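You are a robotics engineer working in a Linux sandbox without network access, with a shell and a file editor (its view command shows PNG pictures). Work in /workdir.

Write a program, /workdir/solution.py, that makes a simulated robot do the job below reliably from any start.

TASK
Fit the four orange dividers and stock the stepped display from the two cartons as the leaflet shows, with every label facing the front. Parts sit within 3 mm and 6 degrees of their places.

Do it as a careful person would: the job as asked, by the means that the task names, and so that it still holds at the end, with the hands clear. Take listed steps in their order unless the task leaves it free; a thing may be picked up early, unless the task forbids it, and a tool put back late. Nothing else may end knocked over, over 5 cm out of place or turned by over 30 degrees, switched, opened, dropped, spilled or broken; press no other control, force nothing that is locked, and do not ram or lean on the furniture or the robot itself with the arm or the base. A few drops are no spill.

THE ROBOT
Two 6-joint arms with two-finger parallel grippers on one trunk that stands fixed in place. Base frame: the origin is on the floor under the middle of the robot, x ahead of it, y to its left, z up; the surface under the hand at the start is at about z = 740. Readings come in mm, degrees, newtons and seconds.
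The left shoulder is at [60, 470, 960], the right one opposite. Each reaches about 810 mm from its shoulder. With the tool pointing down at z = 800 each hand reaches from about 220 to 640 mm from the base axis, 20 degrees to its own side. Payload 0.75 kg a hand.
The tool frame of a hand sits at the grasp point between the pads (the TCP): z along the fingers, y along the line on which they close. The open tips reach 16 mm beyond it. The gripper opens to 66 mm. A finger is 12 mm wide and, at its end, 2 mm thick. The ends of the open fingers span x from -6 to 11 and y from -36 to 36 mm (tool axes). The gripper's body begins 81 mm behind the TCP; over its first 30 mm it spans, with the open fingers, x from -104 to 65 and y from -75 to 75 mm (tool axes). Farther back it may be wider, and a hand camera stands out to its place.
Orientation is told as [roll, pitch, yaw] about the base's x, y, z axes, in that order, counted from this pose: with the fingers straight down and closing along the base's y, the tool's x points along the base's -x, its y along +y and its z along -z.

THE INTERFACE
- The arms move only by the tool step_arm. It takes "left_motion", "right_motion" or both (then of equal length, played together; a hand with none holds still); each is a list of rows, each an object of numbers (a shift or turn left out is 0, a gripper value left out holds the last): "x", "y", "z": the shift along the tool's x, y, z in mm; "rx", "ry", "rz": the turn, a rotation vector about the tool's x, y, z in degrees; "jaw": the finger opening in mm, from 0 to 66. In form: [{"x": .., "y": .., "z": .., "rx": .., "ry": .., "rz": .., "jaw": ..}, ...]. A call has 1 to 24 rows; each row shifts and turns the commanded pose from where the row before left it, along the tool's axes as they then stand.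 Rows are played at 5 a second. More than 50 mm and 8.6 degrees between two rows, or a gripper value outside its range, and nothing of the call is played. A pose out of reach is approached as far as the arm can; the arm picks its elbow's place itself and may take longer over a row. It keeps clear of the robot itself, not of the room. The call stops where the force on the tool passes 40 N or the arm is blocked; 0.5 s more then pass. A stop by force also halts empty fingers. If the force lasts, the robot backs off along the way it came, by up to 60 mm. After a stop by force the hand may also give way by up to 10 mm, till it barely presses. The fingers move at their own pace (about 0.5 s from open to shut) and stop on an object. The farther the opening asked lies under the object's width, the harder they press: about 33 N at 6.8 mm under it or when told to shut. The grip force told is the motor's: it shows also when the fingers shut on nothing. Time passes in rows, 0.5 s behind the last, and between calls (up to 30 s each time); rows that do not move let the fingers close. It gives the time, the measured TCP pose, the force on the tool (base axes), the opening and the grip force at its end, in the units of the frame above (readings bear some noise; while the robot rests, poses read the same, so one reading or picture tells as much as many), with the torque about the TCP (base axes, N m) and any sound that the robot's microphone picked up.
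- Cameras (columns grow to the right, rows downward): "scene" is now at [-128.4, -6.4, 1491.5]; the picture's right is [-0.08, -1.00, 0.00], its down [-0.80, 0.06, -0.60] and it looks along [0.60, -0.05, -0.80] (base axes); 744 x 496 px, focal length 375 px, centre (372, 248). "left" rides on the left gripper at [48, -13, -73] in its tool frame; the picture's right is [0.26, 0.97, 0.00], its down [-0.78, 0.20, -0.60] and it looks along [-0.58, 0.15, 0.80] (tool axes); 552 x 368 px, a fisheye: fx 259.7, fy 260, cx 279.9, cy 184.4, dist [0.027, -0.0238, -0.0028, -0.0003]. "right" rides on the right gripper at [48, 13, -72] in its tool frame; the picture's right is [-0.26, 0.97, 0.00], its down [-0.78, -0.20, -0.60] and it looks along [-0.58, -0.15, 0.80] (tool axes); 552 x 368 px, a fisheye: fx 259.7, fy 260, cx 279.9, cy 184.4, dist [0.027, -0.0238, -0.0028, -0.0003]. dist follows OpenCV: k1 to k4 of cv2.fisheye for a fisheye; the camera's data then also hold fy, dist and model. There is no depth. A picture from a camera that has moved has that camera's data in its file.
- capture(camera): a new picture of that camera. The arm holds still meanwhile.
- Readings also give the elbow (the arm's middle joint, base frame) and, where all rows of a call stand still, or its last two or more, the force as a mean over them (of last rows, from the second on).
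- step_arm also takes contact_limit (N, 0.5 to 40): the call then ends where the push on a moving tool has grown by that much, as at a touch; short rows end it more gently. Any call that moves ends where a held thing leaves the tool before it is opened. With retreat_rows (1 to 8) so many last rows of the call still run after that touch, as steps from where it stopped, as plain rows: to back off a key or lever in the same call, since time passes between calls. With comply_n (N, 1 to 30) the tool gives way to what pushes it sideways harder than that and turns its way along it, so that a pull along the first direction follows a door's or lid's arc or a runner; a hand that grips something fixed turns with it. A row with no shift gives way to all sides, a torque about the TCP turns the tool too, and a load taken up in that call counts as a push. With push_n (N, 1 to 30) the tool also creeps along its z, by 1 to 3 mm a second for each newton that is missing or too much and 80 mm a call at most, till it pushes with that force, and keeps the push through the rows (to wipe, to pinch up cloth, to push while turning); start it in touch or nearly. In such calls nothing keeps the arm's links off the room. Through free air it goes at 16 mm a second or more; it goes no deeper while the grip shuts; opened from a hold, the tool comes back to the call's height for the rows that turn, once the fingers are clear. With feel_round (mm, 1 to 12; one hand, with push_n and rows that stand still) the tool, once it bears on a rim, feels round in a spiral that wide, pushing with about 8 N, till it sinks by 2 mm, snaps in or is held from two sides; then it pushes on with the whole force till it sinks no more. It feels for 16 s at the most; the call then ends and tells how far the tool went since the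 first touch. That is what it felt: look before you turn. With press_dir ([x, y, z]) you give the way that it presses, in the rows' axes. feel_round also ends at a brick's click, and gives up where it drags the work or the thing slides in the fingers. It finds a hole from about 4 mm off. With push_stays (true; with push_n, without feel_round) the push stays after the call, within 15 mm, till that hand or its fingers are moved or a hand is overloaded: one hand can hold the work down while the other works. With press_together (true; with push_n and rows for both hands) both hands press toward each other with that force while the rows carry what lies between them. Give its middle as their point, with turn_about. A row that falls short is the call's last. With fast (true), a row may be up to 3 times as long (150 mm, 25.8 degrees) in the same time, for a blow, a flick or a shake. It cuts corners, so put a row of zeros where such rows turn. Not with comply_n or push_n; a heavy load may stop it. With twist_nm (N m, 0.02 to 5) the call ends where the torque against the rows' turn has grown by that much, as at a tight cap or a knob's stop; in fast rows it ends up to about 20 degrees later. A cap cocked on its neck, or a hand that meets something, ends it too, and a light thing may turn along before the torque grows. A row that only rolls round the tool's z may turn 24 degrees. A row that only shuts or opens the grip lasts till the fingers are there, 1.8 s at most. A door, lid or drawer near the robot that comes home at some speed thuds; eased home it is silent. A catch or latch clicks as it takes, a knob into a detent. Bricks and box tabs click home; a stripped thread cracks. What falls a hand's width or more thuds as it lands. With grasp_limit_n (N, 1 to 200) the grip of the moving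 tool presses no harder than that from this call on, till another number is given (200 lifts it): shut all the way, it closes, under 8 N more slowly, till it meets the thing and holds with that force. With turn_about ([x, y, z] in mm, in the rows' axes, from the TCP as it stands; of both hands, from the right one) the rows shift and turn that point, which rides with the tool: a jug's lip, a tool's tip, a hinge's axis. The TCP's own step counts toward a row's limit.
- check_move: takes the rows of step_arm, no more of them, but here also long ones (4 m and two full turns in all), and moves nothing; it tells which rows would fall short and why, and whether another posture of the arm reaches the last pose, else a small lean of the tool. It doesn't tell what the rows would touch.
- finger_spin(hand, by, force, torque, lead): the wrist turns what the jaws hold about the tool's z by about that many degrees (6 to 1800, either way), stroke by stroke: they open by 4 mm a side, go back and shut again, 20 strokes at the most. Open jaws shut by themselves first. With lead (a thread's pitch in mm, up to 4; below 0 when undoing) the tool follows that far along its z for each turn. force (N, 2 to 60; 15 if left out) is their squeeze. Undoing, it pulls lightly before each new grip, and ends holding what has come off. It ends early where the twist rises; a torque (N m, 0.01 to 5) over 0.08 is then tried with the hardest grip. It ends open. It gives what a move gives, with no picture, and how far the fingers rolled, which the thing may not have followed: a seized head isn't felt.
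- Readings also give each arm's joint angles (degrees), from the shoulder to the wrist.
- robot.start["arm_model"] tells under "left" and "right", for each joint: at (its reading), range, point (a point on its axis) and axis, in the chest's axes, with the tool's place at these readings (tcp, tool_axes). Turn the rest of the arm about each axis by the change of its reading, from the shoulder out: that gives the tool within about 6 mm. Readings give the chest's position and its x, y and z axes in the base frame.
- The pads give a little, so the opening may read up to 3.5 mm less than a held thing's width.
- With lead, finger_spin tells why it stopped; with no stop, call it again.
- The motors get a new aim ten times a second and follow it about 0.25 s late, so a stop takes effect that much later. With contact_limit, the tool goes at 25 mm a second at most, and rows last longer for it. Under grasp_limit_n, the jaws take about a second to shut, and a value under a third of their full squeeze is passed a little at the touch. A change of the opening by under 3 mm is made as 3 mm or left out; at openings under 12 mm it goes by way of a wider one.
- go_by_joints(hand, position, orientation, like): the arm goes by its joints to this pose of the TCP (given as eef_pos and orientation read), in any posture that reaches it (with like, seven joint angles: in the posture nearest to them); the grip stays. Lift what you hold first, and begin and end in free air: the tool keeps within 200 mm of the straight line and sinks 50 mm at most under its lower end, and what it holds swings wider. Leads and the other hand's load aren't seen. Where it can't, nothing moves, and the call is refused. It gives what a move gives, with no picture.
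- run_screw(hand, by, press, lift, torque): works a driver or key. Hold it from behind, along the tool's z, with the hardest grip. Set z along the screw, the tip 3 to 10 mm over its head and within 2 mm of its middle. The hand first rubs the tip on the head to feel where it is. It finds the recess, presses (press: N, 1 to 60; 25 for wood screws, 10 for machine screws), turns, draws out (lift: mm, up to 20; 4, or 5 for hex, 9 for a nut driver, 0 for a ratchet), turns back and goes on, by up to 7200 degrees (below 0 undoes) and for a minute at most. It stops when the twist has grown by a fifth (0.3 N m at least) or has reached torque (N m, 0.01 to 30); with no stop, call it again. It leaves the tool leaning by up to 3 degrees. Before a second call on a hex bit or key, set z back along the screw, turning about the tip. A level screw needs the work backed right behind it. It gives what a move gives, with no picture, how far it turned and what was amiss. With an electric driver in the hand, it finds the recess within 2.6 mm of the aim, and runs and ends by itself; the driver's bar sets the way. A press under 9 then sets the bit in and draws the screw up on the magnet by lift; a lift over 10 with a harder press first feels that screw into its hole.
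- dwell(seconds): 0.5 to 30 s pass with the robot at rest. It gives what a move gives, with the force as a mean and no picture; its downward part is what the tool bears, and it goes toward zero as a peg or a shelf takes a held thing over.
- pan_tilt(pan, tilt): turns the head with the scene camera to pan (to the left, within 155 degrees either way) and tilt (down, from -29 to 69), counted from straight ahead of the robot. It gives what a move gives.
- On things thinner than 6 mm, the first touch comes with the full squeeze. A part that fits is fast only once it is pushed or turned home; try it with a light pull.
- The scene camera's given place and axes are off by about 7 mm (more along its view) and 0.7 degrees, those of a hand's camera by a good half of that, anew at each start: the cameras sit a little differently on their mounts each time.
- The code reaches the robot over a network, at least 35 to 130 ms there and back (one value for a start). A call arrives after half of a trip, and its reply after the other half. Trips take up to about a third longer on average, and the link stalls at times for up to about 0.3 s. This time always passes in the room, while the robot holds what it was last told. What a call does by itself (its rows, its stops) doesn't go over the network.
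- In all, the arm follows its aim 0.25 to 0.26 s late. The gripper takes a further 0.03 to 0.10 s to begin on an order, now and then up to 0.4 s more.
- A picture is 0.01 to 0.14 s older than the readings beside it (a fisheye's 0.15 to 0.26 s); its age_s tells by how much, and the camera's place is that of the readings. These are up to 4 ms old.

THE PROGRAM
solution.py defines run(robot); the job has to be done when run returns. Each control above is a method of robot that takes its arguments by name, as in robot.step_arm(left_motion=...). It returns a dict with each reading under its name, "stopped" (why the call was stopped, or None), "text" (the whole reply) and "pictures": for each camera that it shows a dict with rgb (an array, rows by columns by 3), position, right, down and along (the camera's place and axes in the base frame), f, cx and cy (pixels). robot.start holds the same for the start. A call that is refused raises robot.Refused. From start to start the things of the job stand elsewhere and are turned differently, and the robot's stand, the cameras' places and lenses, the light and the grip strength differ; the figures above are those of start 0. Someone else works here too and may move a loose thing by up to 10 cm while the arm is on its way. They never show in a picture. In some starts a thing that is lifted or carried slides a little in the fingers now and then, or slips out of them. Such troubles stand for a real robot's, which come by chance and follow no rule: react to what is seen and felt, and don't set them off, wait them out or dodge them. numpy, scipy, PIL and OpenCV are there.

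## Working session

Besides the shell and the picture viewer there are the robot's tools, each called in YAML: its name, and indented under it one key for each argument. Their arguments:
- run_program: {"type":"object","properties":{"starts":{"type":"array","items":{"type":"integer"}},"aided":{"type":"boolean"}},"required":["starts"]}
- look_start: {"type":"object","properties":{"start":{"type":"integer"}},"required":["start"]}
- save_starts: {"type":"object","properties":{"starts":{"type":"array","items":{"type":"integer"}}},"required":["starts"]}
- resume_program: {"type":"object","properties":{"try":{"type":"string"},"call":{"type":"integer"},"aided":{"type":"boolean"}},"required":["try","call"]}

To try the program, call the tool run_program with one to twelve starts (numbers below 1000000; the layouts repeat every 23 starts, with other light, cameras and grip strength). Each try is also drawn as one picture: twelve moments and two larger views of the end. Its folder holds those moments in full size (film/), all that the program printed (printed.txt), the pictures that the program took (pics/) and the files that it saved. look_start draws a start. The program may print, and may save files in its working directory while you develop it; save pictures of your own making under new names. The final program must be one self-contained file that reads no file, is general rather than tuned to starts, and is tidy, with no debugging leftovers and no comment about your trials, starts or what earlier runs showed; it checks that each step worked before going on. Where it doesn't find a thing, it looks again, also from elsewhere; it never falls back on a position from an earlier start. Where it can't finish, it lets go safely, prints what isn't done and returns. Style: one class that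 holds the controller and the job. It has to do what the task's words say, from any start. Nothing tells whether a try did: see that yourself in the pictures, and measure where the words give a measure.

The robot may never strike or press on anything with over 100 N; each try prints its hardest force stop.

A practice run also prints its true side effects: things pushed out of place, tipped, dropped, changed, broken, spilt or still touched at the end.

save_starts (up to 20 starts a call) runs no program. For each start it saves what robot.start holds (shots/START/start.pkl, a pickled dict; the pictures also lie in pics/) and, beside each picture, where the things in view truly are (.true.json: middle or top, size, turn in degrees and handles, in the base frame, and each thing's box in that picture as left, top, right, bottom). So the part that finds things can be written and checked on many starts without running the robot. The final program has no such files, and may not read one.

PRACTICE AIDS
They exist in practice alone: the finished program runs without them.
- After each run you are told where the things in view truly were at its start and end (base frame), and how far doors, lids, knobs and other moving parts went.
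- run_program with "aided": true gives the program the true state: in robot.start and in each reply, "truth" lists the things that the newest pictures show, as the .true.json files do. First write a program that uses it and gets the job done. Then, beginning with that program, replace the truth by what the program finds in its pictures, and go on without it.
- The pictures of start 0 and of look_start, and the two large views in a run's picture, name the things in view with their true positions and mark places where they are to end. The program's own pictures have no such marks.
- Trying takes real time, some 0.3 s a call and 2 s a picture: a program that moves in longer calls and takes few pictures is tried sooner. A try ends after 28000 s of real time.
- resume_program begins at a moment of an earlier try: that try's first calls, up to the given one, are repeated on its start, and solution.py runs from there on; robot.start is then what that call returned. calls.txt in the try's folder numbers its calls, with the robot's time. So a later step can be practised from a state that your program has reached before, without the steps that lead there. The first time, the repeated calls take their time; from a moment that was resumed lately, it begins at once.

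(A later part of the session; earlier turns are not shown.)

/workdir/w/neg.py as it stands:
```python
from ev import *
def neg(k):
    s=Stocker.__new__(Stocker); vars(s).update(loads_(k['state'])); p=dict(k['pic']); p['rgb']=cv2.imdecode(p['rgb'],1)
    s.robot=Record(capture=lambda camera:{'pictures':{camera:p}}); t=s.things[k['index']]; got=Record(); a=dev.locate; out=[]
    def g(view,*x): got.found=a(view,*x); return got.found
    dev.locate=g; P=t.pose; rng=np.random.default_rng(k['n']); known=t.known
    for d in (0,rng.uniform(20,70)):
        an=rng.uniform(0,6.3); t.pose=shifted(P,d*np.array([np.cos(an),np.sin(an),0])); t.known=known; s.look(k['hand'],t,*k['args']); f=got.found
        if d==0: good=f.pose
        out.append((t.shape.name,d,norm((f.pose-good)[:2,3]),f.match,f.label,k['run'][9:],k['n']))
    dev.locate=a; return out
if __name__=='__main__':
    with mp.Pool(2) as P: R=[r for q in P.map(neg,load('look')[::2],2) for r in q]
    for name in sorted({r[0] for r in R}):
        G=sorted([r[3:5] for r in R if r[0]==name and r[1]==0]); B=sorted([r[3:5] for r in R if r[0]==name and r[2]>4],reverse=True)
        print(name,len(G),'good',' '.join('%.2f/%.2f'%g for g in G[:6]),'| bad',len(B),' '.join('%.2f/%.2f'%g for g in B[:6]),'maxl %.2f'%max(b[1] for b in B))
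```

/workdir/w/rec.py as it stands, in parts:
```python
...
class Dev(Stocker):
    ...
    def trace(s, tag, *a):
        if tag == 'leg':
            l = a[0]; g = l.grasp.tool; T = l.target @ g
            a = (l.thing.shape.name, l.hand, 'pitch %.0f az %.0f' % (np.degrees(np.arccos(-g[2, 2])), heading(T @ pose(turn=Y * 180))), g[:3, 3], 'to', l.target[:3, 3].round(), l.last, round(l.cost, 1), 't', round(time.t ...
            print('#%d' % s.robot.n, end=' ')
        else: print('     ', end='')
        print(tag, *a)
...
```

run_program:
  starts: [27,24,32,43]
  aided: true

```text
start 27: the program ran to its end; ended at 1813 s after 717 calls; force stops 0; side effects: none; picture: runs/020_start27/film.png
truly, at the start (base frame, mm): shelf divider middle [443.0, -69.0, 772.0], turned -100.0 degrees; shelf divider middle [434.0, -118.0, 772.0], turned -100.0 degrees; shelf divider middle [425.0, -167.0, 772.0], turned -100.0 degrees; shelf divider middle [416.0, -216.0, 772.0], turned -100.0 degrees; baby talc bottle middle [753.0, 388.0, 828.0], turned -42.0 degrees; baby talc bottle middle [775.0, 296.0, 828.0], turned -127.0 degrees; body spray can middle [605.0, -384.0, 808.0], turned -21.0 degrees; body spray can middle [618.0, -473.0, 808.0], turned -126.0 degrees; blue gel bottle middle [534.0, -486.0, 812.0], turned -11.0 degrees; mint toothpaste box middle [676.0, 324.0, 761.0], turned -73.0 degrees; mint toothpaste box middle [603.0, 306.0, 761.0], turned -82.0 degrees; cotton swab tub middle [521.0, -397.0, 787.0], turned -146.0 degrees; cotton swab tub middle [450.0, -499.0, 787.0], turned -41.0 degrees; school glue bottle middle [437.0, -410.0, 798.0], turned -136.0 degrees; divider rest middle [430.0, -142.0, 752.0], turned -100.0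 degrees; shallow carton middle [527.0, -441.0, 757.0], turned -81.0 degrees
truly, at the end (base frame, mm): shelf divider middle [650.0, -18.0, 816.0], turned -90.0 degrees; shelf divider middle [649.0, -177.0, 810.0], turned -90.0 degrees; shelf divider middle [561.0, -18.0, 776.0], turned -90.0 degrees; shelf divider middle [561.0, -177.0, 776.0], turned -90.0 degrees; baby talc bottle middle [649.0, 29.0, 870.0], turned -90.0 degrees; baby talc bottle middle [649.0, 117.0, 870.0], turned -90.0 degrees; body spray can middle [649.0, -134.0, 850.0], turned -88.0 degrees; body spray can middle [650.0, -59.0, 850.0], turned -92.0 degrees; blue gel bottle middle [649.0, -221.0, 854.0], turned -92.0 degrees; mint toothpaste box middle [561.0, 74.0, 802.0], turned -90.0 degrees; mint toothpaste box middle [561.0, 75.0, 769.0], turned -90.0 degrees; cotton swab tub middle [562.0, -59.0, 795.0], turned -89.0 degrees; cotton swab tub middle [560.0, -135.0, 795.0], turned -91.0 degrees; school glue bottle middle [562.0, -222.0, 806.0], turned -90.0 degrees; shallow carton middle [528.0, -441.0, 757.0], turned -81.0 degrees
Looking again: the divider is not where it was.
Looking again: the divider is not where it was.
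Looking again: the divider is not where it was.
Looking again: the divider is not where it was.
Looking again: the divider is not where it was.
Not done: the divider at [136.8  31.6] in the display.
calls 717 time 1754
 legs 18

start 24: the program ran to its end; ended at 1481 s after 658 calls; force stops 0; side effects: none; picture: runs/020_start24/film.png
truly, at the start (base frame, mm): shelf divider middle [421.0, 128.0, 772.0], turned -82.0 degrees; shelf divider middle [428.0, 78.0, 772.0], turned -82.0 degrees; shelf divider middle [435.0, 29.0, 772.0], turned -82.0 degrees; shelf divider middle [442.0, -21.0, 772.0], turned -82.0 degrees; baby talc bottle middle [596.0, 422.0, 828.0], turned -63.0 degrees; baby talc bottle middle [583.0, 328.0, 828.0], turned -148.0 degrees; body spray can middle [769.0, -332.0, 808.0], turned -21.0 degrees; body spray can middle [783.0, -421.0, 808.0], turned -126.0 degrees; blue gel bottle middle [699.0, -435.0, 812.0], turned -11.0 degrees; mint toothpaste box middle [500.0, 390.0, 761.0], turned -94.0 degrees; mint toothpaste box middle [426.0, 400.0, 761.0], turned -103.0 degrees; cotton swab tub middle [685.0, -346.0, 787.0], turned -146.0 degrees; cotton swab tub middle [615.0, -449.0, 787.0], turned -41.0 degrees; school glue bottle middle [601.0, -360.0, 798.0], turned -136.0 degrees; divider rest middle [431.0, 53.0, 752.0], turned -82.0 degrees; shallow carton middle [510.0, 389.0, 757.0], turned -98.0 degrees
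truly, at the end (base frame, mm): shelf divider middle [562.0, 32.0, 776.0], turned -90.0 degrees; shelf divider middle [649.0, 32.0, 810.0], turned -90.0 degrees; shelf divider middle [649.0, -127.0, 810.0], turned -90.0 degrees; shelf divider middle [561.0, -127.0, 776.0], turned -90.0 degrees; baby talc bottle middle [596.0, 422.0, 828.0], turned -63.0 degrees; baby talc bottle middle [651.0, 167.0, 870.0], turned -90.0 degrees; body spray can middle [772.0, -329.0, 808.0], turned -21.0 degrees; body spray can middle [275.0, -83.0, 804.0], turned -150.0 degrees; blue gel bottle middle [649.0, -170.0, 854.0], turned -91.0 degrees; mint toothpaste box middle [562.0, 123.0, 769.0], turned -90.0 degrees; mint toothpaste box middle [561.0, 124.0, 802.0], turned -90.0 degrees; cotton swab tub middle [560.0, -84.0, 795.0], turned -90.0 degrees; cotton swab tub middle [560.0, -10.0, 795.0], turned -89.0 degrees; school glue bottle middle [561.0, -171.0, 806.0], turned -90.0 degrees; shallow carton middle [510.0, 389.0, 757.0], turned -98.0 degrees
solution.py:919: RuntimeWarning: invalid value encountered in sqrt
  room = np.sqrt(max(norm(arm), 590) ** 2 - (arm[2] + height) ** 2)
Looking again: the right hand has no clear way.
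Looking again: the right hand has no clear way.
Looking again: the right hand has no clear way.
Looking again: the right hand has no clear way.
Looking again: the right hand has no clear way.
Looking again: the right hand has no clear way.
Looking again: the right hand has no clear way.
Looking again: the right hand has no clear way.
Looking again: the right hand has no clear way.
Looking again: the right hand has no clear way.
Looking again: the right hand has no clear way.
Looking again: the right hand has no clear way.
Looking again: the right hand has no clear way.
Looking again: the right hand has no clear way.
time: 783.8
left_eef_pos: [320.0, 581.1, 1050.7]
left_orientation: [-2.3, -2.3, 0.7]
left_wrist_force: [-0.2, 0.6, 0.2]
left_wrist_torque: [-0.01, 0.04, 0.01]
left_grip_width: 65.9
left_finger_force: 0.1
left_joint angles: [-25.3, -15.2, 0.0, 108.1, 3.0, 86.0, -24.9]
left_elbow: [41.1, 461.0, 1264.9]
right_eef_pos: [194.0, -341.9, 1491.5]
right_orientation: [-25.1, -70.0, 72.7]
right_wrist_force: 
Looking again: the right arm stopped: out of reach.
Not done: the can at [136.8 -10. ] in the display.
Not done: the can at [136.8 -85.1] in the display.
Not done: the talc at [136.8  79.5] in the display.
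calls 658 time 1506
 legs 21

start 32: the program ran to its end; ended at 1596 s after 711 calls; force stops 0; side effects: none; picture: runs/020_start32/film.png
truly, at the start (base frame, mm): shelf divider middle [450.0, 46.0, 772.0], turned -96.0 degrees; shelf divider middle [445.0, -4.0, 772.0], turned -96.0 degrees; shelf divider middle [439.0, -54.0, 772.0], turned -96.0 degrees; shelf divider middle [434.0, -103.0, 772.0], turned -96.0 degrees; baby talc bottle middle [784.0, 430.0, 828.0], turned -57.0 degrees; baby talc bottle middle [780.0, 335.0, 828.0], turned -142.0 degrees; body spray can middle [617.0, -372.0, 808.0], turned -46.0 degrees; body spray can middle [593.0, -459.0, 808.0], turned -151.0 degrees; blue gel bottle middle [511.0, -436.0, 812.0], turned -36.0 degrees; mint toothpaste box middle [692.0, 388.0, 761.0], turned -88.0 degrees; mint toothpaste box middle [617.0, 390.0, 761.0], turned -97.0 degrees; cotton swab tub middle [535.0, -349.0, 787.0], turned -171.0 degrees; cotton swab tub middle [429.0, -413.0, 787.0], turned -66.0 degrees; school glue bottle middle [454.0, -326.0, 798.0], turned -161.0 degrees; divider rest middle [442.0, -29.0, 752.0], turned -96.0 degrees
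truly, at the end (base frame, mm): shelf divider middle [561.0, 33.0, 776.0], turned -90.0 degrees; shelf divider middle [649.0, -127.0, 810.0], turned -90.0 degrees; shelf divider middle [649.0, 32.0, 810.0], turned -90.0 degrees; shelf divider middle [561.0, -127.0, 776.0], turned -90.0 degrees; baby talc bottle middle [651.0, 79.0, 870.0], turned -90.0 degrees; baby talc bottle middle [781.0, 334.0, 828.0], turned -141.0 degrees; body spray can middle [649.0, -83.0, 850.0], turned -89.0 degrees; body spray can middle [650.0, -10.0, 850.0], turned -88.0 degrees; blue gel bottle middle [651.0, -169.0, 854.0], turned -91.0 degrees; mint toothpaste box middle [563.0, 123.0, 769.0], turned -90.0 degrees; mint toothpaste box middle [562.0, 125.0, 802.0], turned -90.0 degrees; cotton swab tub middle [561.0, -9.0, 795.0], turned -90.0 degrees; cotton swab tub middle [561.0, -85.0, 795.0], turned -90.0 degrees; school glue bottle middle [561.0, -172.0, 806.0], turned -90.0 degrees; shallow carton middle [523.0, -392.0, 757.0], turned -106.0 degrees
Looking again: the left hand has no clear way.
Looking again: the left hand has no clear way.
Looking again: the left hand has no clear way.
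Looking again: the left hand has no clear way.
Looking again: the left hand has no clear way.
Looking again: the left hand has no clear way.
Looking again: the left hand has no clear way.
Not done: the talc at [136.8 167.8] in the display.
calls 711 time 1578
 legs 22

start 43: the program ran to its end; ended at 1495 s after 692 calls; force stops 0; side effects: none; picture: runs/020_start43/film.png
truly, at the start (base frame, mm): shelf divider middle [374.0, -44.0, 772.0], turned -61.0 degrees; shelf divider middle [398.0, -88.0, 772.0], turned -61.0 degrees; shelf divider middle [422.0, -132.0, 772.0], turned -61.0 degrees; shelf divider middle [447.0, -175.0, 772.0], turned -61.0 degrees; baby talc bottle middle [571.0, 377.0, 828.0], turned -24.0 degrees; baby talc bottle middle [619.0, 295.0, 828.0], turned -109.0 degrees; body spray can middle [662.0, -433.0, 808.0], turned -23.0 degrees; body spray can middle [673.0, -522.0, 808.0], turned -128.0 degrees; blue gel bottle middle [588.0, -532.0, 812.0], turned -13.0 degrees; mint toothpaste box middle [516.0, 292.0, 761.0], turned -55.0 degrees; mint toothpaste box middle [452.0, 254.0, 761.0], turned -64.0 degrees; cotton swab tub middle [578.0, -442.0, 787.0], turned -148.0 degrees; cotton swab tub middle [504.0, -542.0, 787.0], turned -43.0 degrees; school glue bottle middle [494.0, -452.0, 798.0], turned -138.0 degrees; divider rest middle [410.0, -110.0, 752.0], turned -61.0 degrees; shallow carton middle [583.0, -487.0, 757.0], turned -83.0 degrees
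truly, at the end (base frame, mm): shelf divider middle [649.0, -227.0, 810.0], turned -90.0 degrees; shelf divider middle [649.0, -68.0, 810.0], turned -90.0 degrees; shelf divider middle [561.0, -68.0, 776.0], turned -90.0 degrees; shelf divider middle [561.0, -227.0, 776.0], turned -90.0 degrees; baby talc bottle middle [651.0, 68.0, 870.0], turned -90.0 degrees; baby talc bottle middle [651.0, -20.0, 870.0], turned -90.0 degrees; body spray can middle [651.0, -110.0, 850.0], turned -90.0 degrees; body spray can middle [649.0, -185.0, 850.0], turned -89.0 degrees; blue gel bottle middle [650.0, -271.0, 854.0], turned -92.0 degrees; mint toothpaste box middle [562.0, 23.0, 769.0], turned -92.0 degrees; mint toothpaste box middle [561.0, 23.0, 802.0], turned -91.0 degrees; cotton swab tub middle [563.0, -111.0, 795.0], turned -89.0 degrees; cotton swab tub middle [561.0, -184.0, 795.0], turned -90.0 degrees; school glue bottle middle [561.0, -271.0, 806.0], turned -89.0 degrees; shallow carton middle [583.0, -487.0, 757.0], turned -83.0 degrees
calls 692 time 1505
 legs 24
```

```bash
cd /workdir/w; export OMP_NUM_THREADS=1 OPENBLAS_NUM_THREADS=1
python3 fin.py 020; grep -n -m 60 "" ../runs/020_start27/trace.txt | cut -c1-170 | head -48
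```

```text
24 [516.9   5.5] div 0,0/0 div 0,0/0 div 1,0/0 div 0,0/0 tal 2,-1/0 !!tal 2,88/0 !!can 123,-319/69 !!can 123,-244/69 gel 0,1/-1 too 1,-1/0 too 0,0/0 tub -1,0/1 tub -1,1/0 glu 0,0/0 | worst 341.9
27 [514.4 -51.6] !!div 1,0/0 t12 div 0,0/0 div 0,0/0 div 0,0/0 tal 0,-1/0 tal 0,0/0 can 1,1/-2 can 0,1/2 gel 0,0/-2 too 0,1/0 too 0,0/0 tub 1,1/1 tub -1,0/-1 glu 1,-1/0 | worst 1.4
32 [517.6   4.4] div 0,0/0 div 0,0/0 div 0,1/0 t3 div 0,0/0 !!tal 2,-89/0 tal 2,0/0 can 1,0/2 can 0,2/1 !!gel 2,2/-1 too 2,-1/0 too 1,1/0 tub 0,1/0 tub 0,0/0 glu 0,-1/0 | worst 88.8
43 [ 515.3 -102.4] div 0,0/0 div 0,0/0 div 0,0/0 div 0,0/0 tal 2,0/0 tal 2,0/0 can 2,0/0 can 0,0/1 gel 1,0/-2 too 1,-1/-2 too 0,-1/-1 tub 2,-1/1 tub 0,1/0 glu 0,0/1 | worst 2.2
1:#4 survey box 10 box 781 talc 8 talc 12 gel 11 can 8 can 10 toot 12 toot 14 tub 12 tub 11 glue 10 box [ 439. -146.  740.] divi 11 divi 12 divi 10 divi 2
2:#57 survey box 6 box 780 talc 3 talc 3 gel 2 can 2 can 2 toot 3 toot 3 tub 2 tub 2 glue 2 box [ 434. -146.  740.] divi 4 divi 3 divi 4 divi 2
3:   #73 look divider True m 0.76 l 0.00 true-est [-1.1  0.3  1.6] yaw 0.5 tilt 0 z0 748 
4:#73 leg divider right pitch 62 az -0 [-39.36   0.    38.57] to [651. -21. 786.] True 4.6 t 244
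5:   #76 look divider True m 0.59 l 0.00 true-est [-0.8  0.9  1.6] yaw 0.5 tilt 0 z0 748 
6:     reach [ 1.4 -1.3  0.3]
7:   #80 held jaw 3.0 first moved [-0.   0.2 -0.   0.2  0.   0.1] lean 0.3 true-est [-0.   0.9  1.6] yaw -0.2 tilt 1 z0 748
8:   #84 held jaw 3.0 m 0.52 l 0.00 moved [ 0.6  0.6  0.7  0.1  0.1 -0.1] lean 0.9 true-est [-0.2  3.   1.2] yaw -0.2 tilt 1 z0 846
9:   #86 held jaw 3.0 m 0.53 l 0.00 moved [-0.1  0.3 -0.1 -0.   0.1 -0. ] lean 0.3 true-est [0.  2.  0.9] yaw -0.1 tilt 0 z0 811
10:     hop [ -0.2  -1.4 -10.2] [0.1 0.5 0.1]
11:     hop [ -0.2  -1.9 -10.7] [ 0.2  0.4 -0. ]
12:     hop [ -1.1  -0.1 -11.4] [-0.2  0.5  0.3]
13:     seat [-0.8 -0.7 -4. ]
14:   #96 look divider False m 0.22 l 0.00 true-est [-2.5  2.2  5.8] yaw -0.3 tilt 12 z0 786 OFF [0.8 0.7 0.  0.1]
15:   #101 look divider False m 0.28 l 0.00 true-est [-1.9  6.7  4.8] yaw 4.7 tilt 12 z0 786 OFF [0.8 0.7 0.  0.1]
16:   #105 look divider False m 0.21 l 0.00 true-est [-4.4  0.   4.9] yaw -0.3 tilt 12 z0 786 OFF [0.8 0.7 0.  0.1]
17:Looking again: the divider is not where it was.
18:#108 survey box 6 box 779 talc 3 talc 3 gel 2 can 2 can 1 toot 3 toot 3 tub 2 tub 2 glue 3 box [ 432. -145.  740.] divi 4 divi 3 divi 4 divi 3
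19:   #124 look divider False m 0.24 l 0.00 true-est [-2.6  3.   5.3] yaw 0.9 tilt 12 z0 786 OFF [-0.4 -0.8 -0.2 -0.8]
20:   #129 look divider False m 0.29 l 0.00 true-est [-0.5  2.7  6.1] yaw -0.1 tilt 12 z0 786 OFF [-0.4 -0.8 -0.2 -0.8]
21:   #133 look divider False m 0.24 l 0.00 true-est [-0.2  3.7  6.1] yaw 1.3 tilt 12 z0 786 OFF [-0.4 -0.8 -0.2 -0.8]
22:Looking again: the divider is not where it was.
23:#136 survey box 5 box 779 talc 4 talc 3 gel 2 can 2 can 2 toot 3 toot 3 tub 2 tub 1 glue 3 box [ 434. -145.  740.] divi 2 divi 3 divi 3 divi 3
24:   #152 look divider False m 0.23 l 0.00 true-est [-0.5  3.1  5.8] yaw 0.8 tilt 12 z0 786 OFF [-1.7  0.3 -0.2  1.4]
25:   #157 look divider False m 0.29 l 0.00 true-est [-2.6  3.3  5.3] yaw 0.4 tilt 12 z0 786 OFF [-1.7  0.3 -0.2  1.4]
26:   #161 look divider False m 0.27 l 0.00 true-est [-2.4  2.7  5.6] yaw -0.5 tilt 12 z0 786 OFF [-1.7  0.3 -0.2  1.4]
27:Looking again: the divider is not where it was.
28:#164 survey box 4 box 779 talc 3 talc 3 gel 2 can 2 can 3 toot 4 toot 3 tub 2 tub 1 glue 2 box [ 433. -145.  740.] divi 3 divi 3 divi 2 divi 3
29:   #180 look divider False m 0.23 l 0.00 true-est [-2.2  3.2  4.9] yaw 0.2 tilt 12 z0 786 OFF [-1.5 -0.7 -0.2 -0.7]
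30:   #185 look divider False m 0.41 l 0.00 true-est [1.6 6.3 6.2] yaw 8.3 tilt 12 z0 786 OFF [-1.5 -0.7 -0.2 -0.7]
31:   #189 look divider False m 0.27 l 0.00 true-est [-2.   3.6  5.8] yaw 0.2 tilt 12 z0 786 OFF [-1.5 -0.7 -0.2 -0.7]
32:Looking again: the divider is not where it was.
33:#192 survey box 3 box 781 talc 3 talc 4 gel 2 can 2 can 2 toot 2 toot 3 tub 2 tub 1 glue 2 box [ 434. -145.  740.] divi 2 divi 3 divi 2 divi 3
34:   #208 look divider False m 0.21 l 0.00 true-est [-2.4  1.8  5.1] yaw -1.6 tilt 12 z0 786 OFF [-1.2  0.5 -0.2  1.5]
35:   #213 look divider False m 0.27 l 0.00 true-est [0.8 1.8 6.1] yaw -1.4 tilt 12 z0 786 OFF [-1.2  0.5 -0.2  1.5]
36:   #217 look divider False m 0.27 l 0.00 true-est [-2.4  2.1  5.9] yaw -1.7 tilt 12 z0 786 OFF [-1.2  0.5 -0.2  1.5]
37:Looking again: the divider is not where it was.
38:#220 survey box 6 box 780 talc 4 talc 3 gel 2 can 2 can 1 toot 4 toot 3 tub 2 tub 1 glue 2 box [ 433. -144.  740.] divi 5 divi 3 divi 3 divi 2
39:   #236 look divider True m 0.72 l 0.00 true-est [-1.8  2.1  0.9] yaw 0.9 tilt 0 z0 748 
40:#236 leg divider right pitch 24 az -0 [-5.69  0.   44.79] to [ 651. -179.  786.] True 0.4 t 808
41:   #239 look divider True m 0.66 l 0.00 true-est [-2.3  1.5  1.7] yaw 0.9 tilt 0 z0 748 
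42:     reach [ 1.9 -1.8  1.2]
43:     reach [-0.9  0.   0.7]
44:   #244 held jaw 3.0 first moved [-0.   0.3 -0.  -0.1  0.   0.2] lean 0.5 true-est [-1.4  0.7  1.7] yaw 1.1 tilt 1 z0 748
45:   #247 held jaw 3.0 m 0.57 l 0.00 moved [ 0.2  1.3  0.   0.4  0.1 -0.2] lean 0.2 true-est [0.2 2.4 1. ] yaw 0.8 tilt 0 z0 850
46:   #249 held jaw 3.0 m 0.57 l 0.00 moved [-0.3 -0.1  0.2 -0.  -0.  -0.2] lean 0.4 true-est [-0.4  1.9  1.4] yaw 0.0 tilt 1 z0 814
47:     hop [ 0.2 -0.7 -8.6] [-0.  -0.2  0.1]
48:     seat [-0.7 -1.8 -8.4]
```

```bash
cd /workdir/runs; grep -n -B7 -A3 -m2 "no clear way" 020_start24/trace.txt | cut -c1-190; echo; grep -n -B7 -A12 -m1 "no clear way" 020_start32/trace.txt | cut -c1-190; echo; grep "OFF\| leg " 020_start43/trace.txt | cut -c1-150 | tail -52
```

```text
85-     hop [1.2 2.4 0.1] [ 0.1 -0.2 -0.1]
86-   #259 held jaw 47.5 m 0.57 l 0.87 moved [ 0. -0. -0.  0.  0. -0.] lean 0.2 true-est [-4.  -5.9  3.2] yaw 1.0 tilt 0 z0 745
87-     miss [ 1.2  2.2 -1.9]
88-#261 leg can right pitch 53 az -90 [ 0.  0. 88.] to [ 400. -300.  740.] False 6.1 t 679
89-   #266 look can True m 0.68 l 0.80 true-est [-4.7 -3.5  1.3] yaw -2.2 tilt 0 z0 744 
90-     reach [ 0.6 -0.2 -0.7]
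91-   #270 held jaw 47.5 first moved [ 0.   0.1  0.   0.1  0.  -0.2] lean 0.3 true-est [-4.2 -4.1  1.4] yaw -2.2 tilt 0 z0 744
92:Looking again: the right hand has no clear way.
93:Looking again: the right hand has no clear way.
94-Looking again: the right hand has no clear way.
95-Looking again: the right hand has no clear way.
96-   #282 held jaw 47.5 m 0.56 l 0.93 moved [ 0.   0.  -0.  -0.3 -0.1 -0.1] lean 0.3 true-est [-4.7 -4.1  1.2] yaw -2.9 tilt 0 z0 785

144-     miss [-0.8 -0.5 -1.2]
145-   #353 look gel True m 0.53 l 0.83 true-est [-5.8 -4.   0.8] yaw -0.7 tilt 0 z0 786 OFF [ 1.2  1.  -0.1 -0.7]
146-   #356 look talc True m 0.64 l 0.87 true-est [-1.  -8.5  3.5] yaw -0.3 tilt 0 z0 744 
147-#356 leg talc left pitch 66 az 10 [ -5.4   -0.95 159.44] to [653. 173. 785.] True 3.4 t 868
148-   #360 look talc True m 0.47 l 0.59 true-est [-1.3 -8.6  3.7] yaw -0.2 tilt 0 z0 744 
149-     reach [ 0.8  1.2 -0.1]
150-   #364 held jaw 41.1 first moved [-0.  -0.  -0.  -0.1  0.   0.2] lean 0.5 true-est [-0.3 -9.6  3.7] yaw -0.2 tilt 0 z0 744
151:Looking again: the left hand has no clear way.
152-Looking again: the left hand has no clear way.
153-Looking again: the left hand has no clear way.
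154-Looking again: the left hand has no clear way.
155-Looking again: the left hand has no clear way.
156-Looking again: the left hand has no clear way.
157-Looking again: the left hand has no clear way.
158-   #383 held jaw 41.1 m 0.51 l 0.95 moved [ 0.1 -0.  -0.   0.3  0.   0.1] lean 0.0 true-est [-0.8 -8.7  3.2] yaw -0.1 tilt 1 z0 783
159-     hop [ 1.5 -1.   2.1] [-0.2 -0.1 -0.1]
160-     hop [-1.3  2.7 -3.6] [0.2 0.4 0.6]
161-     hop [ 0.3  0.2 -0.1] [ 0.1 -0.2 -0.3]
162-   #389 held jaw 41.1 m 0.60 l 0.97 moved [-0.  -0.  -0.1 -0.3 -0.3 -0. ] lean 0.1 true-est [-0.5 -9.4  3.8] yaw 0.2 tilt 0 z0 745
163-     miss [-0.3  0.5 -1.9]

#273 leg can right pitch 35 az 10 [  0.   0. 116.] to [ 652. -113.  787.] True 1.2 t 692
   #300 look can True m 0.48 l 0.85 true-est [-2.1  3.1 -1.1] yaw 0.8 tilt 0 z0 786 OFF [ 2.1  0.   0.  -0.5]
#300 leg can right pitch 35 az 20 [ 0.  0. 88.] to [ 652. -113.  787.] True 0.5 t 743
   #302 look can True m 0.43 l 0.87 true-est [-2.1  3.1 -1. ] yaw 0.7 tilt 0 z0 786 OFF [ 2.2  0.1 -0.2 -0.4]
   #318 look can True m 0.46 l 0.85 true-est [-2.6  3.1 -1.1] yaw 0.9 tilt 0 z0 786 OFF [ 1.6  0.1 -0.  -0.6]
#321 leg can right pitch 24 az 30 [  0.   0. 116.] to [ 652. -188.  787.] True 0.4 t 788
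   #350 look can True m 0.46 l 0.86 true-est [-2.  3. -1.] yaw -0.4 tilt 0 z0 786 OFF [-0.5  0.3 -0.1  1.8]
#353 leg gel right pitch 24 az -10 [ -2.4    0.42 133.48] to [ 651. -275.  787.] True 0.3 t 854
   #372 look gel True m 0.50 l 0.85 true-est [-1.2  3.  -1.6] yaw -0.5 tilt 0 z0 786 OFF [ 0.1  0.6  0.2 -1.2]
#375 leg toothpaste left pitch 28 az -96 [-4.4  0.  36. ] to [565.  21. 753.] True 4.3 t 907
   #398 look toothpaste True m 0.70 l 0.88 true-est [-2.9  4.5 -1. ] yaw 0.3 tilt 0 z0 752 OFF [ 2.1  1.6 -0.3 -0. ]
#398 leg toothpaste left pitch 28 az -96 [-4.4  0.  36. ] to [565.  21. 753.] True 3.7 t 956
   #401 look toothpaste True m 0.80 l 0.95 true-est [-3.2  3.9 -0.6] yaw 0.3 tilt 0 z0 752 OFF [ 2.4  2.2 -0.7  0. ]
   #417 look toothpaste True m 0.84 l 0.94 true-est [-3.4  2.5 -0.7] yaw 0.5 tilt 0 z0 752 OFF [ 1.6 -0.4 -0.6 -1.2]
#419 leg toothpaste left pitch 0 az 70 [ 0.  0. 28.] to [280. 150. 740.] False 3.6 t 994
#438 leg toothpaste left pitch 28 az -96 [-4.4  0.  36. ] to [565.  21. 787.] True 1.0 t 1029
   #462 look toothpaste True m 0.76 l 0.94 true-est [-3.   3.4 -1.6] yaw 0.6 tilt 0 z0 785 OFF [ 3.3  5.6 -0.7 -0.3]
#462 leg toothpaste left pitch 28 az -96 [-4.4  0.  36. ] to [565.  21. 787.] True 1.1 t 1081
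   #464 look toothpaste True m 0.80 l 0.95 true-est [-3.3  4.5 -1.1] yaw 0.4 tilt 0 z0 785 OFF [ 3.5  4.6 -1.2 -0.1]
   #481 look toothpaste False m 0.75 l 0.66 true-est [-3.   7.6 -2. ] yaw 0.9 tilt 0 z0 785 OFF [-1.6  1.3  0.   0.3]
   #484 look toothpaste True m 0.70 l 0.95 true-est [-3.4  3.2 -1.8] yaw 0.6 tilt 0 z0 785 OFF [ 2.6  8.9 -0.5  0.7]
#484 leg toothpaste left pitch 28 az -97 [-4.4  0.  36. ] to [563.  19. 787.] True 0.9 t 1128
   #486 look toothpaste True m 0.76 l 0.95 true-est [-3.7  4.3 -1.3] yaw 0.7 tilt 0 z0 785 OFF [ 2.9  7.8 -1.   0.6]
   #511 look toothpaste True m 0.67 l 0.95 true-est [-3.1  3.1 -1.6] yaw 0.7 tilt 0 z0 785 OFF [-0.6 -1.  -0.7 -1.4]
#515 leg tub right pitch 24 az -0 [-2.85  0.   85.39] to [ 564. -113.  753.] True 0.1 t 1181
   #544 look tub True m 0.60 l 0.79 true-est [-3.   2.6 -0.6] yaw 1.0 tilt 0 z0 752 OFF [-3.1  0.  -0.4  0.3]
#544 leg tub right pitch 24 az -0 [-2.85  0.   85.39] to [ 564. -113.  753.] True 0.1 t 1235
   #547 look tub True m 0.79 l 0.76 true-est [-3.   2.5 -0.4] yaw 1.3 tilt 0 z0 752 OFF [-3.   0.1 -0.6 -0. ]
   #561 look tub True m 0.63 l 0.79 true-est [-2.4  2.5 -0.7] yaw 1.1 tilt 0 z0 752 OFF [ 1.3 -0.9 -0.3  0.2]
#565 leg tub right pitch 24 az 20 [-2.68 -0.97 85.39] to [ 564. -188.  753.] True 0.2 t 1271
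   #588 look tub True m 0.58 l 0.83 true-est [-2.1  2.2 -0.7] yaw 0.6 tilt 0 z0 752 OFF [-0.5 -2.5 -0.4 -0.3]
#588 leg tub right pitch 24 az 70 [-0.97 -2.68 85.39] to [ 564. -188.  753.] True 0.1 t 1313
   #591 look tub True m 0.57 l 0.29 true-est [-2.   2.2 -0.6] yaw 0.4 tilt 0 z0 752 OFF [-0.7 -2.5 -0.4 -0.1]
   #607 look tub True m 0.57 l 0.82 true-est [-2.1  3.1 -0.7] yaw 0.8 tilt 0 z0 752 OFF [-0.6  0.7 -0.4 -0.5]
#611 leg glue right pitch 24 az -30 [-3.87  2.24 96.05] to [ 563. -274.  753.] True 0.2 t 1359
   #635 look glue True m 0.52 l 0.85 true-est [-1.9  1.8 -1.8] yaw 0.3 tilt 0 z0 752 OFF [-0.3  2.2  0.   1. ]
#635 leg glue right pitch 24 az -40 [-3.43  2.88 96.05] to [ 563. -274.  753.] True 0.1 t 1401
   #638 look glue True m 0.50 l 0.74 true-est [-1.9  2.2 -1.7] yaw 1.9 tilt 0 z0 752 OFF [-0.3  1.8  0.  -0.5]
   #650 look glue True m 0.54 l 0.86 true-est [-2.3  2.5 -1.7] yaw 0.5 tilt 0 z0 752 OFF [0.1 0.6 0.  0.8]
   #653 look divider True m 0.66 l 0.00 true-est [-3.1  3.7 -0.7] yaw 0.3 tilt 0 z0 786 OFF [-0.4 -0.1 -1.5 -0. ]
   #656 look divider True m 0.59 l 0.00 true-est [-3.1  3.7 -0.8] yaw 0.5 tilt 0 z0 786 OFF [ 0.6 -0.6 -1.5 -0.2]
   #659 look divider True m 0.68 l 0.00 true-est [-2.9  3.  -0. ] yaw -0.4 tilt 0 z0 752 OFF [-0.5 -0.1 -2.2  0.7]
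   #662 look divider True m 0.62 l 0.00 true-est [-2.   2.4  0.1] yaw -0.4 tilt 0 z0 752 OFF [-0.5 -0.4 -2.3  0.7]
   #665 look talc True m 0.59 l 0.82 true-est [-2.6  3.  -0. ] yaw -0.3 tilt 0 z0 786 OFF [ 1.2  0.7 -0.5  0.6]
   #670 look talc True m 0.59 l 0.88 true-est [-2.6  4.2 -0.2] yaw 0.7 tilt 0 z0 786 OFF [ 0.8 -0.9 -0.4 -0.4]
   #673 look can True m 0.43 l 0.82 true-est [-2.7  3.1 -1. ] yaw 1.4 tilt 0 z0 786 OFF [ 1.8  0.  -0.1 -1.1]
   #675 look can True m 0.47 l 0.84 true-est [-2.1  3.4 -0.9] yaw 0.2 tilt 0 z0 786 OFF [-0.4 -0.1 -0.2  1.1]
   #678 look gel True m 0.53 l 0.85 true-est [-1.2  2.9 -1.6] yaw -0.6 tilt 0 z0 786 OFF [ 0.1  0.7  0.3 -1.1]
   #681 look toothpaste True m 0.80 l 0.95 true-est [-4.   2.8 -0.8] yaw 0.7 tilt 0 z0 785 OFF [ 0.3 -0.7 -1.5 -1.4]
   #683 look tub True m 0.57 l 0.76 true-est [-2.6  2.5 -0.6] yaw 1.3 tilt 0 z0 752 OFF [ 1.5 -0.8 -0.5  0. ]
   #685 look tub True m 0.66 l 0.81 true-est [-2.   2.9 -0.6] yaw 0.7 tilt 0 z0 752 OFF [-0.7  0.9 -0.4 -0.3]
   #688 look glue True m 0.53 l 0.86 true-est [-2.3  2.7 -1.7] yaw 0.3 tilt 0 z0 752 OFF [0.1 0.5 0.  1. ]
```

```bash
cd /workdir; ls; ls w; wc -l w/p[1-8]_*.py
```

```text
__pycache__
pics
runs
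shots
solution.py
start0
w
a.png
armfit.py
b.png
ba2.pkl
ba4a.pkl
ba4b.pkl
ba4g1.6.pkl
ba4g2.2.pkl
bak17
base.py
cal.pkl
cala.pkl
calb.pkl
cls.pkl
dba.py
dba2.py
dba3.py
dev.py
disp3.py
disp4.py
dry.py
e1.py
e10.py
e2.py
e3.py
e4.py
e5.py
e6.py
e7.py
e8.py
e9.py
ev.pkl
ev.py
evh.py
fin.py
fing.pkl
fing.py
fing2.py
geo.py
kin.py
km.py
l1.png
lay.pkl
lay.py
leaf.py
leaf2.py
lv096.png
lv101.png
lv105.png
m0.png
m12.png
m16.png
m4.png
m8.png
mask_left.npy
mask_right.npy
mk.sh
mkset.py
mo.py
mont.py
neg.py
o.txt
o1.txt
old_p2_models.txt
p.png
p1_geom.py
p2_models.py
p2_sheet.py
p2_tail.py
p3_see.py
p4_fit.py
p4_survey.py
p5_arm.py
p6_plan.py
p7_robot.py
p8_job.py
plot.py
poses005.pkl
prod.pkl
prod.py
rec.py
recal.pkl
recal.py
rel.py
res.py
resid.py
sagfit.py
see.py
set
sfm.py
sub.py
sv.py
svd.py
svt.py
svtruea.pkl
svtrueb.pkl
t.py
t2.py
tex.py
tr.py
zoom.py
  170 w/p1_geom.py
   96 w/p2_models.py
   38 w/p2_sheet.py
   14 w/p2_tail.py
  156 w/p3_see.py
  237 w/p4_fit.py
  137 w/p4_survey.py
  113 w/p5_arm.py
   51 w/p6_plan.py
  298 w/p7_robot.py
  412 w/p8_job.py
 1722 total
```

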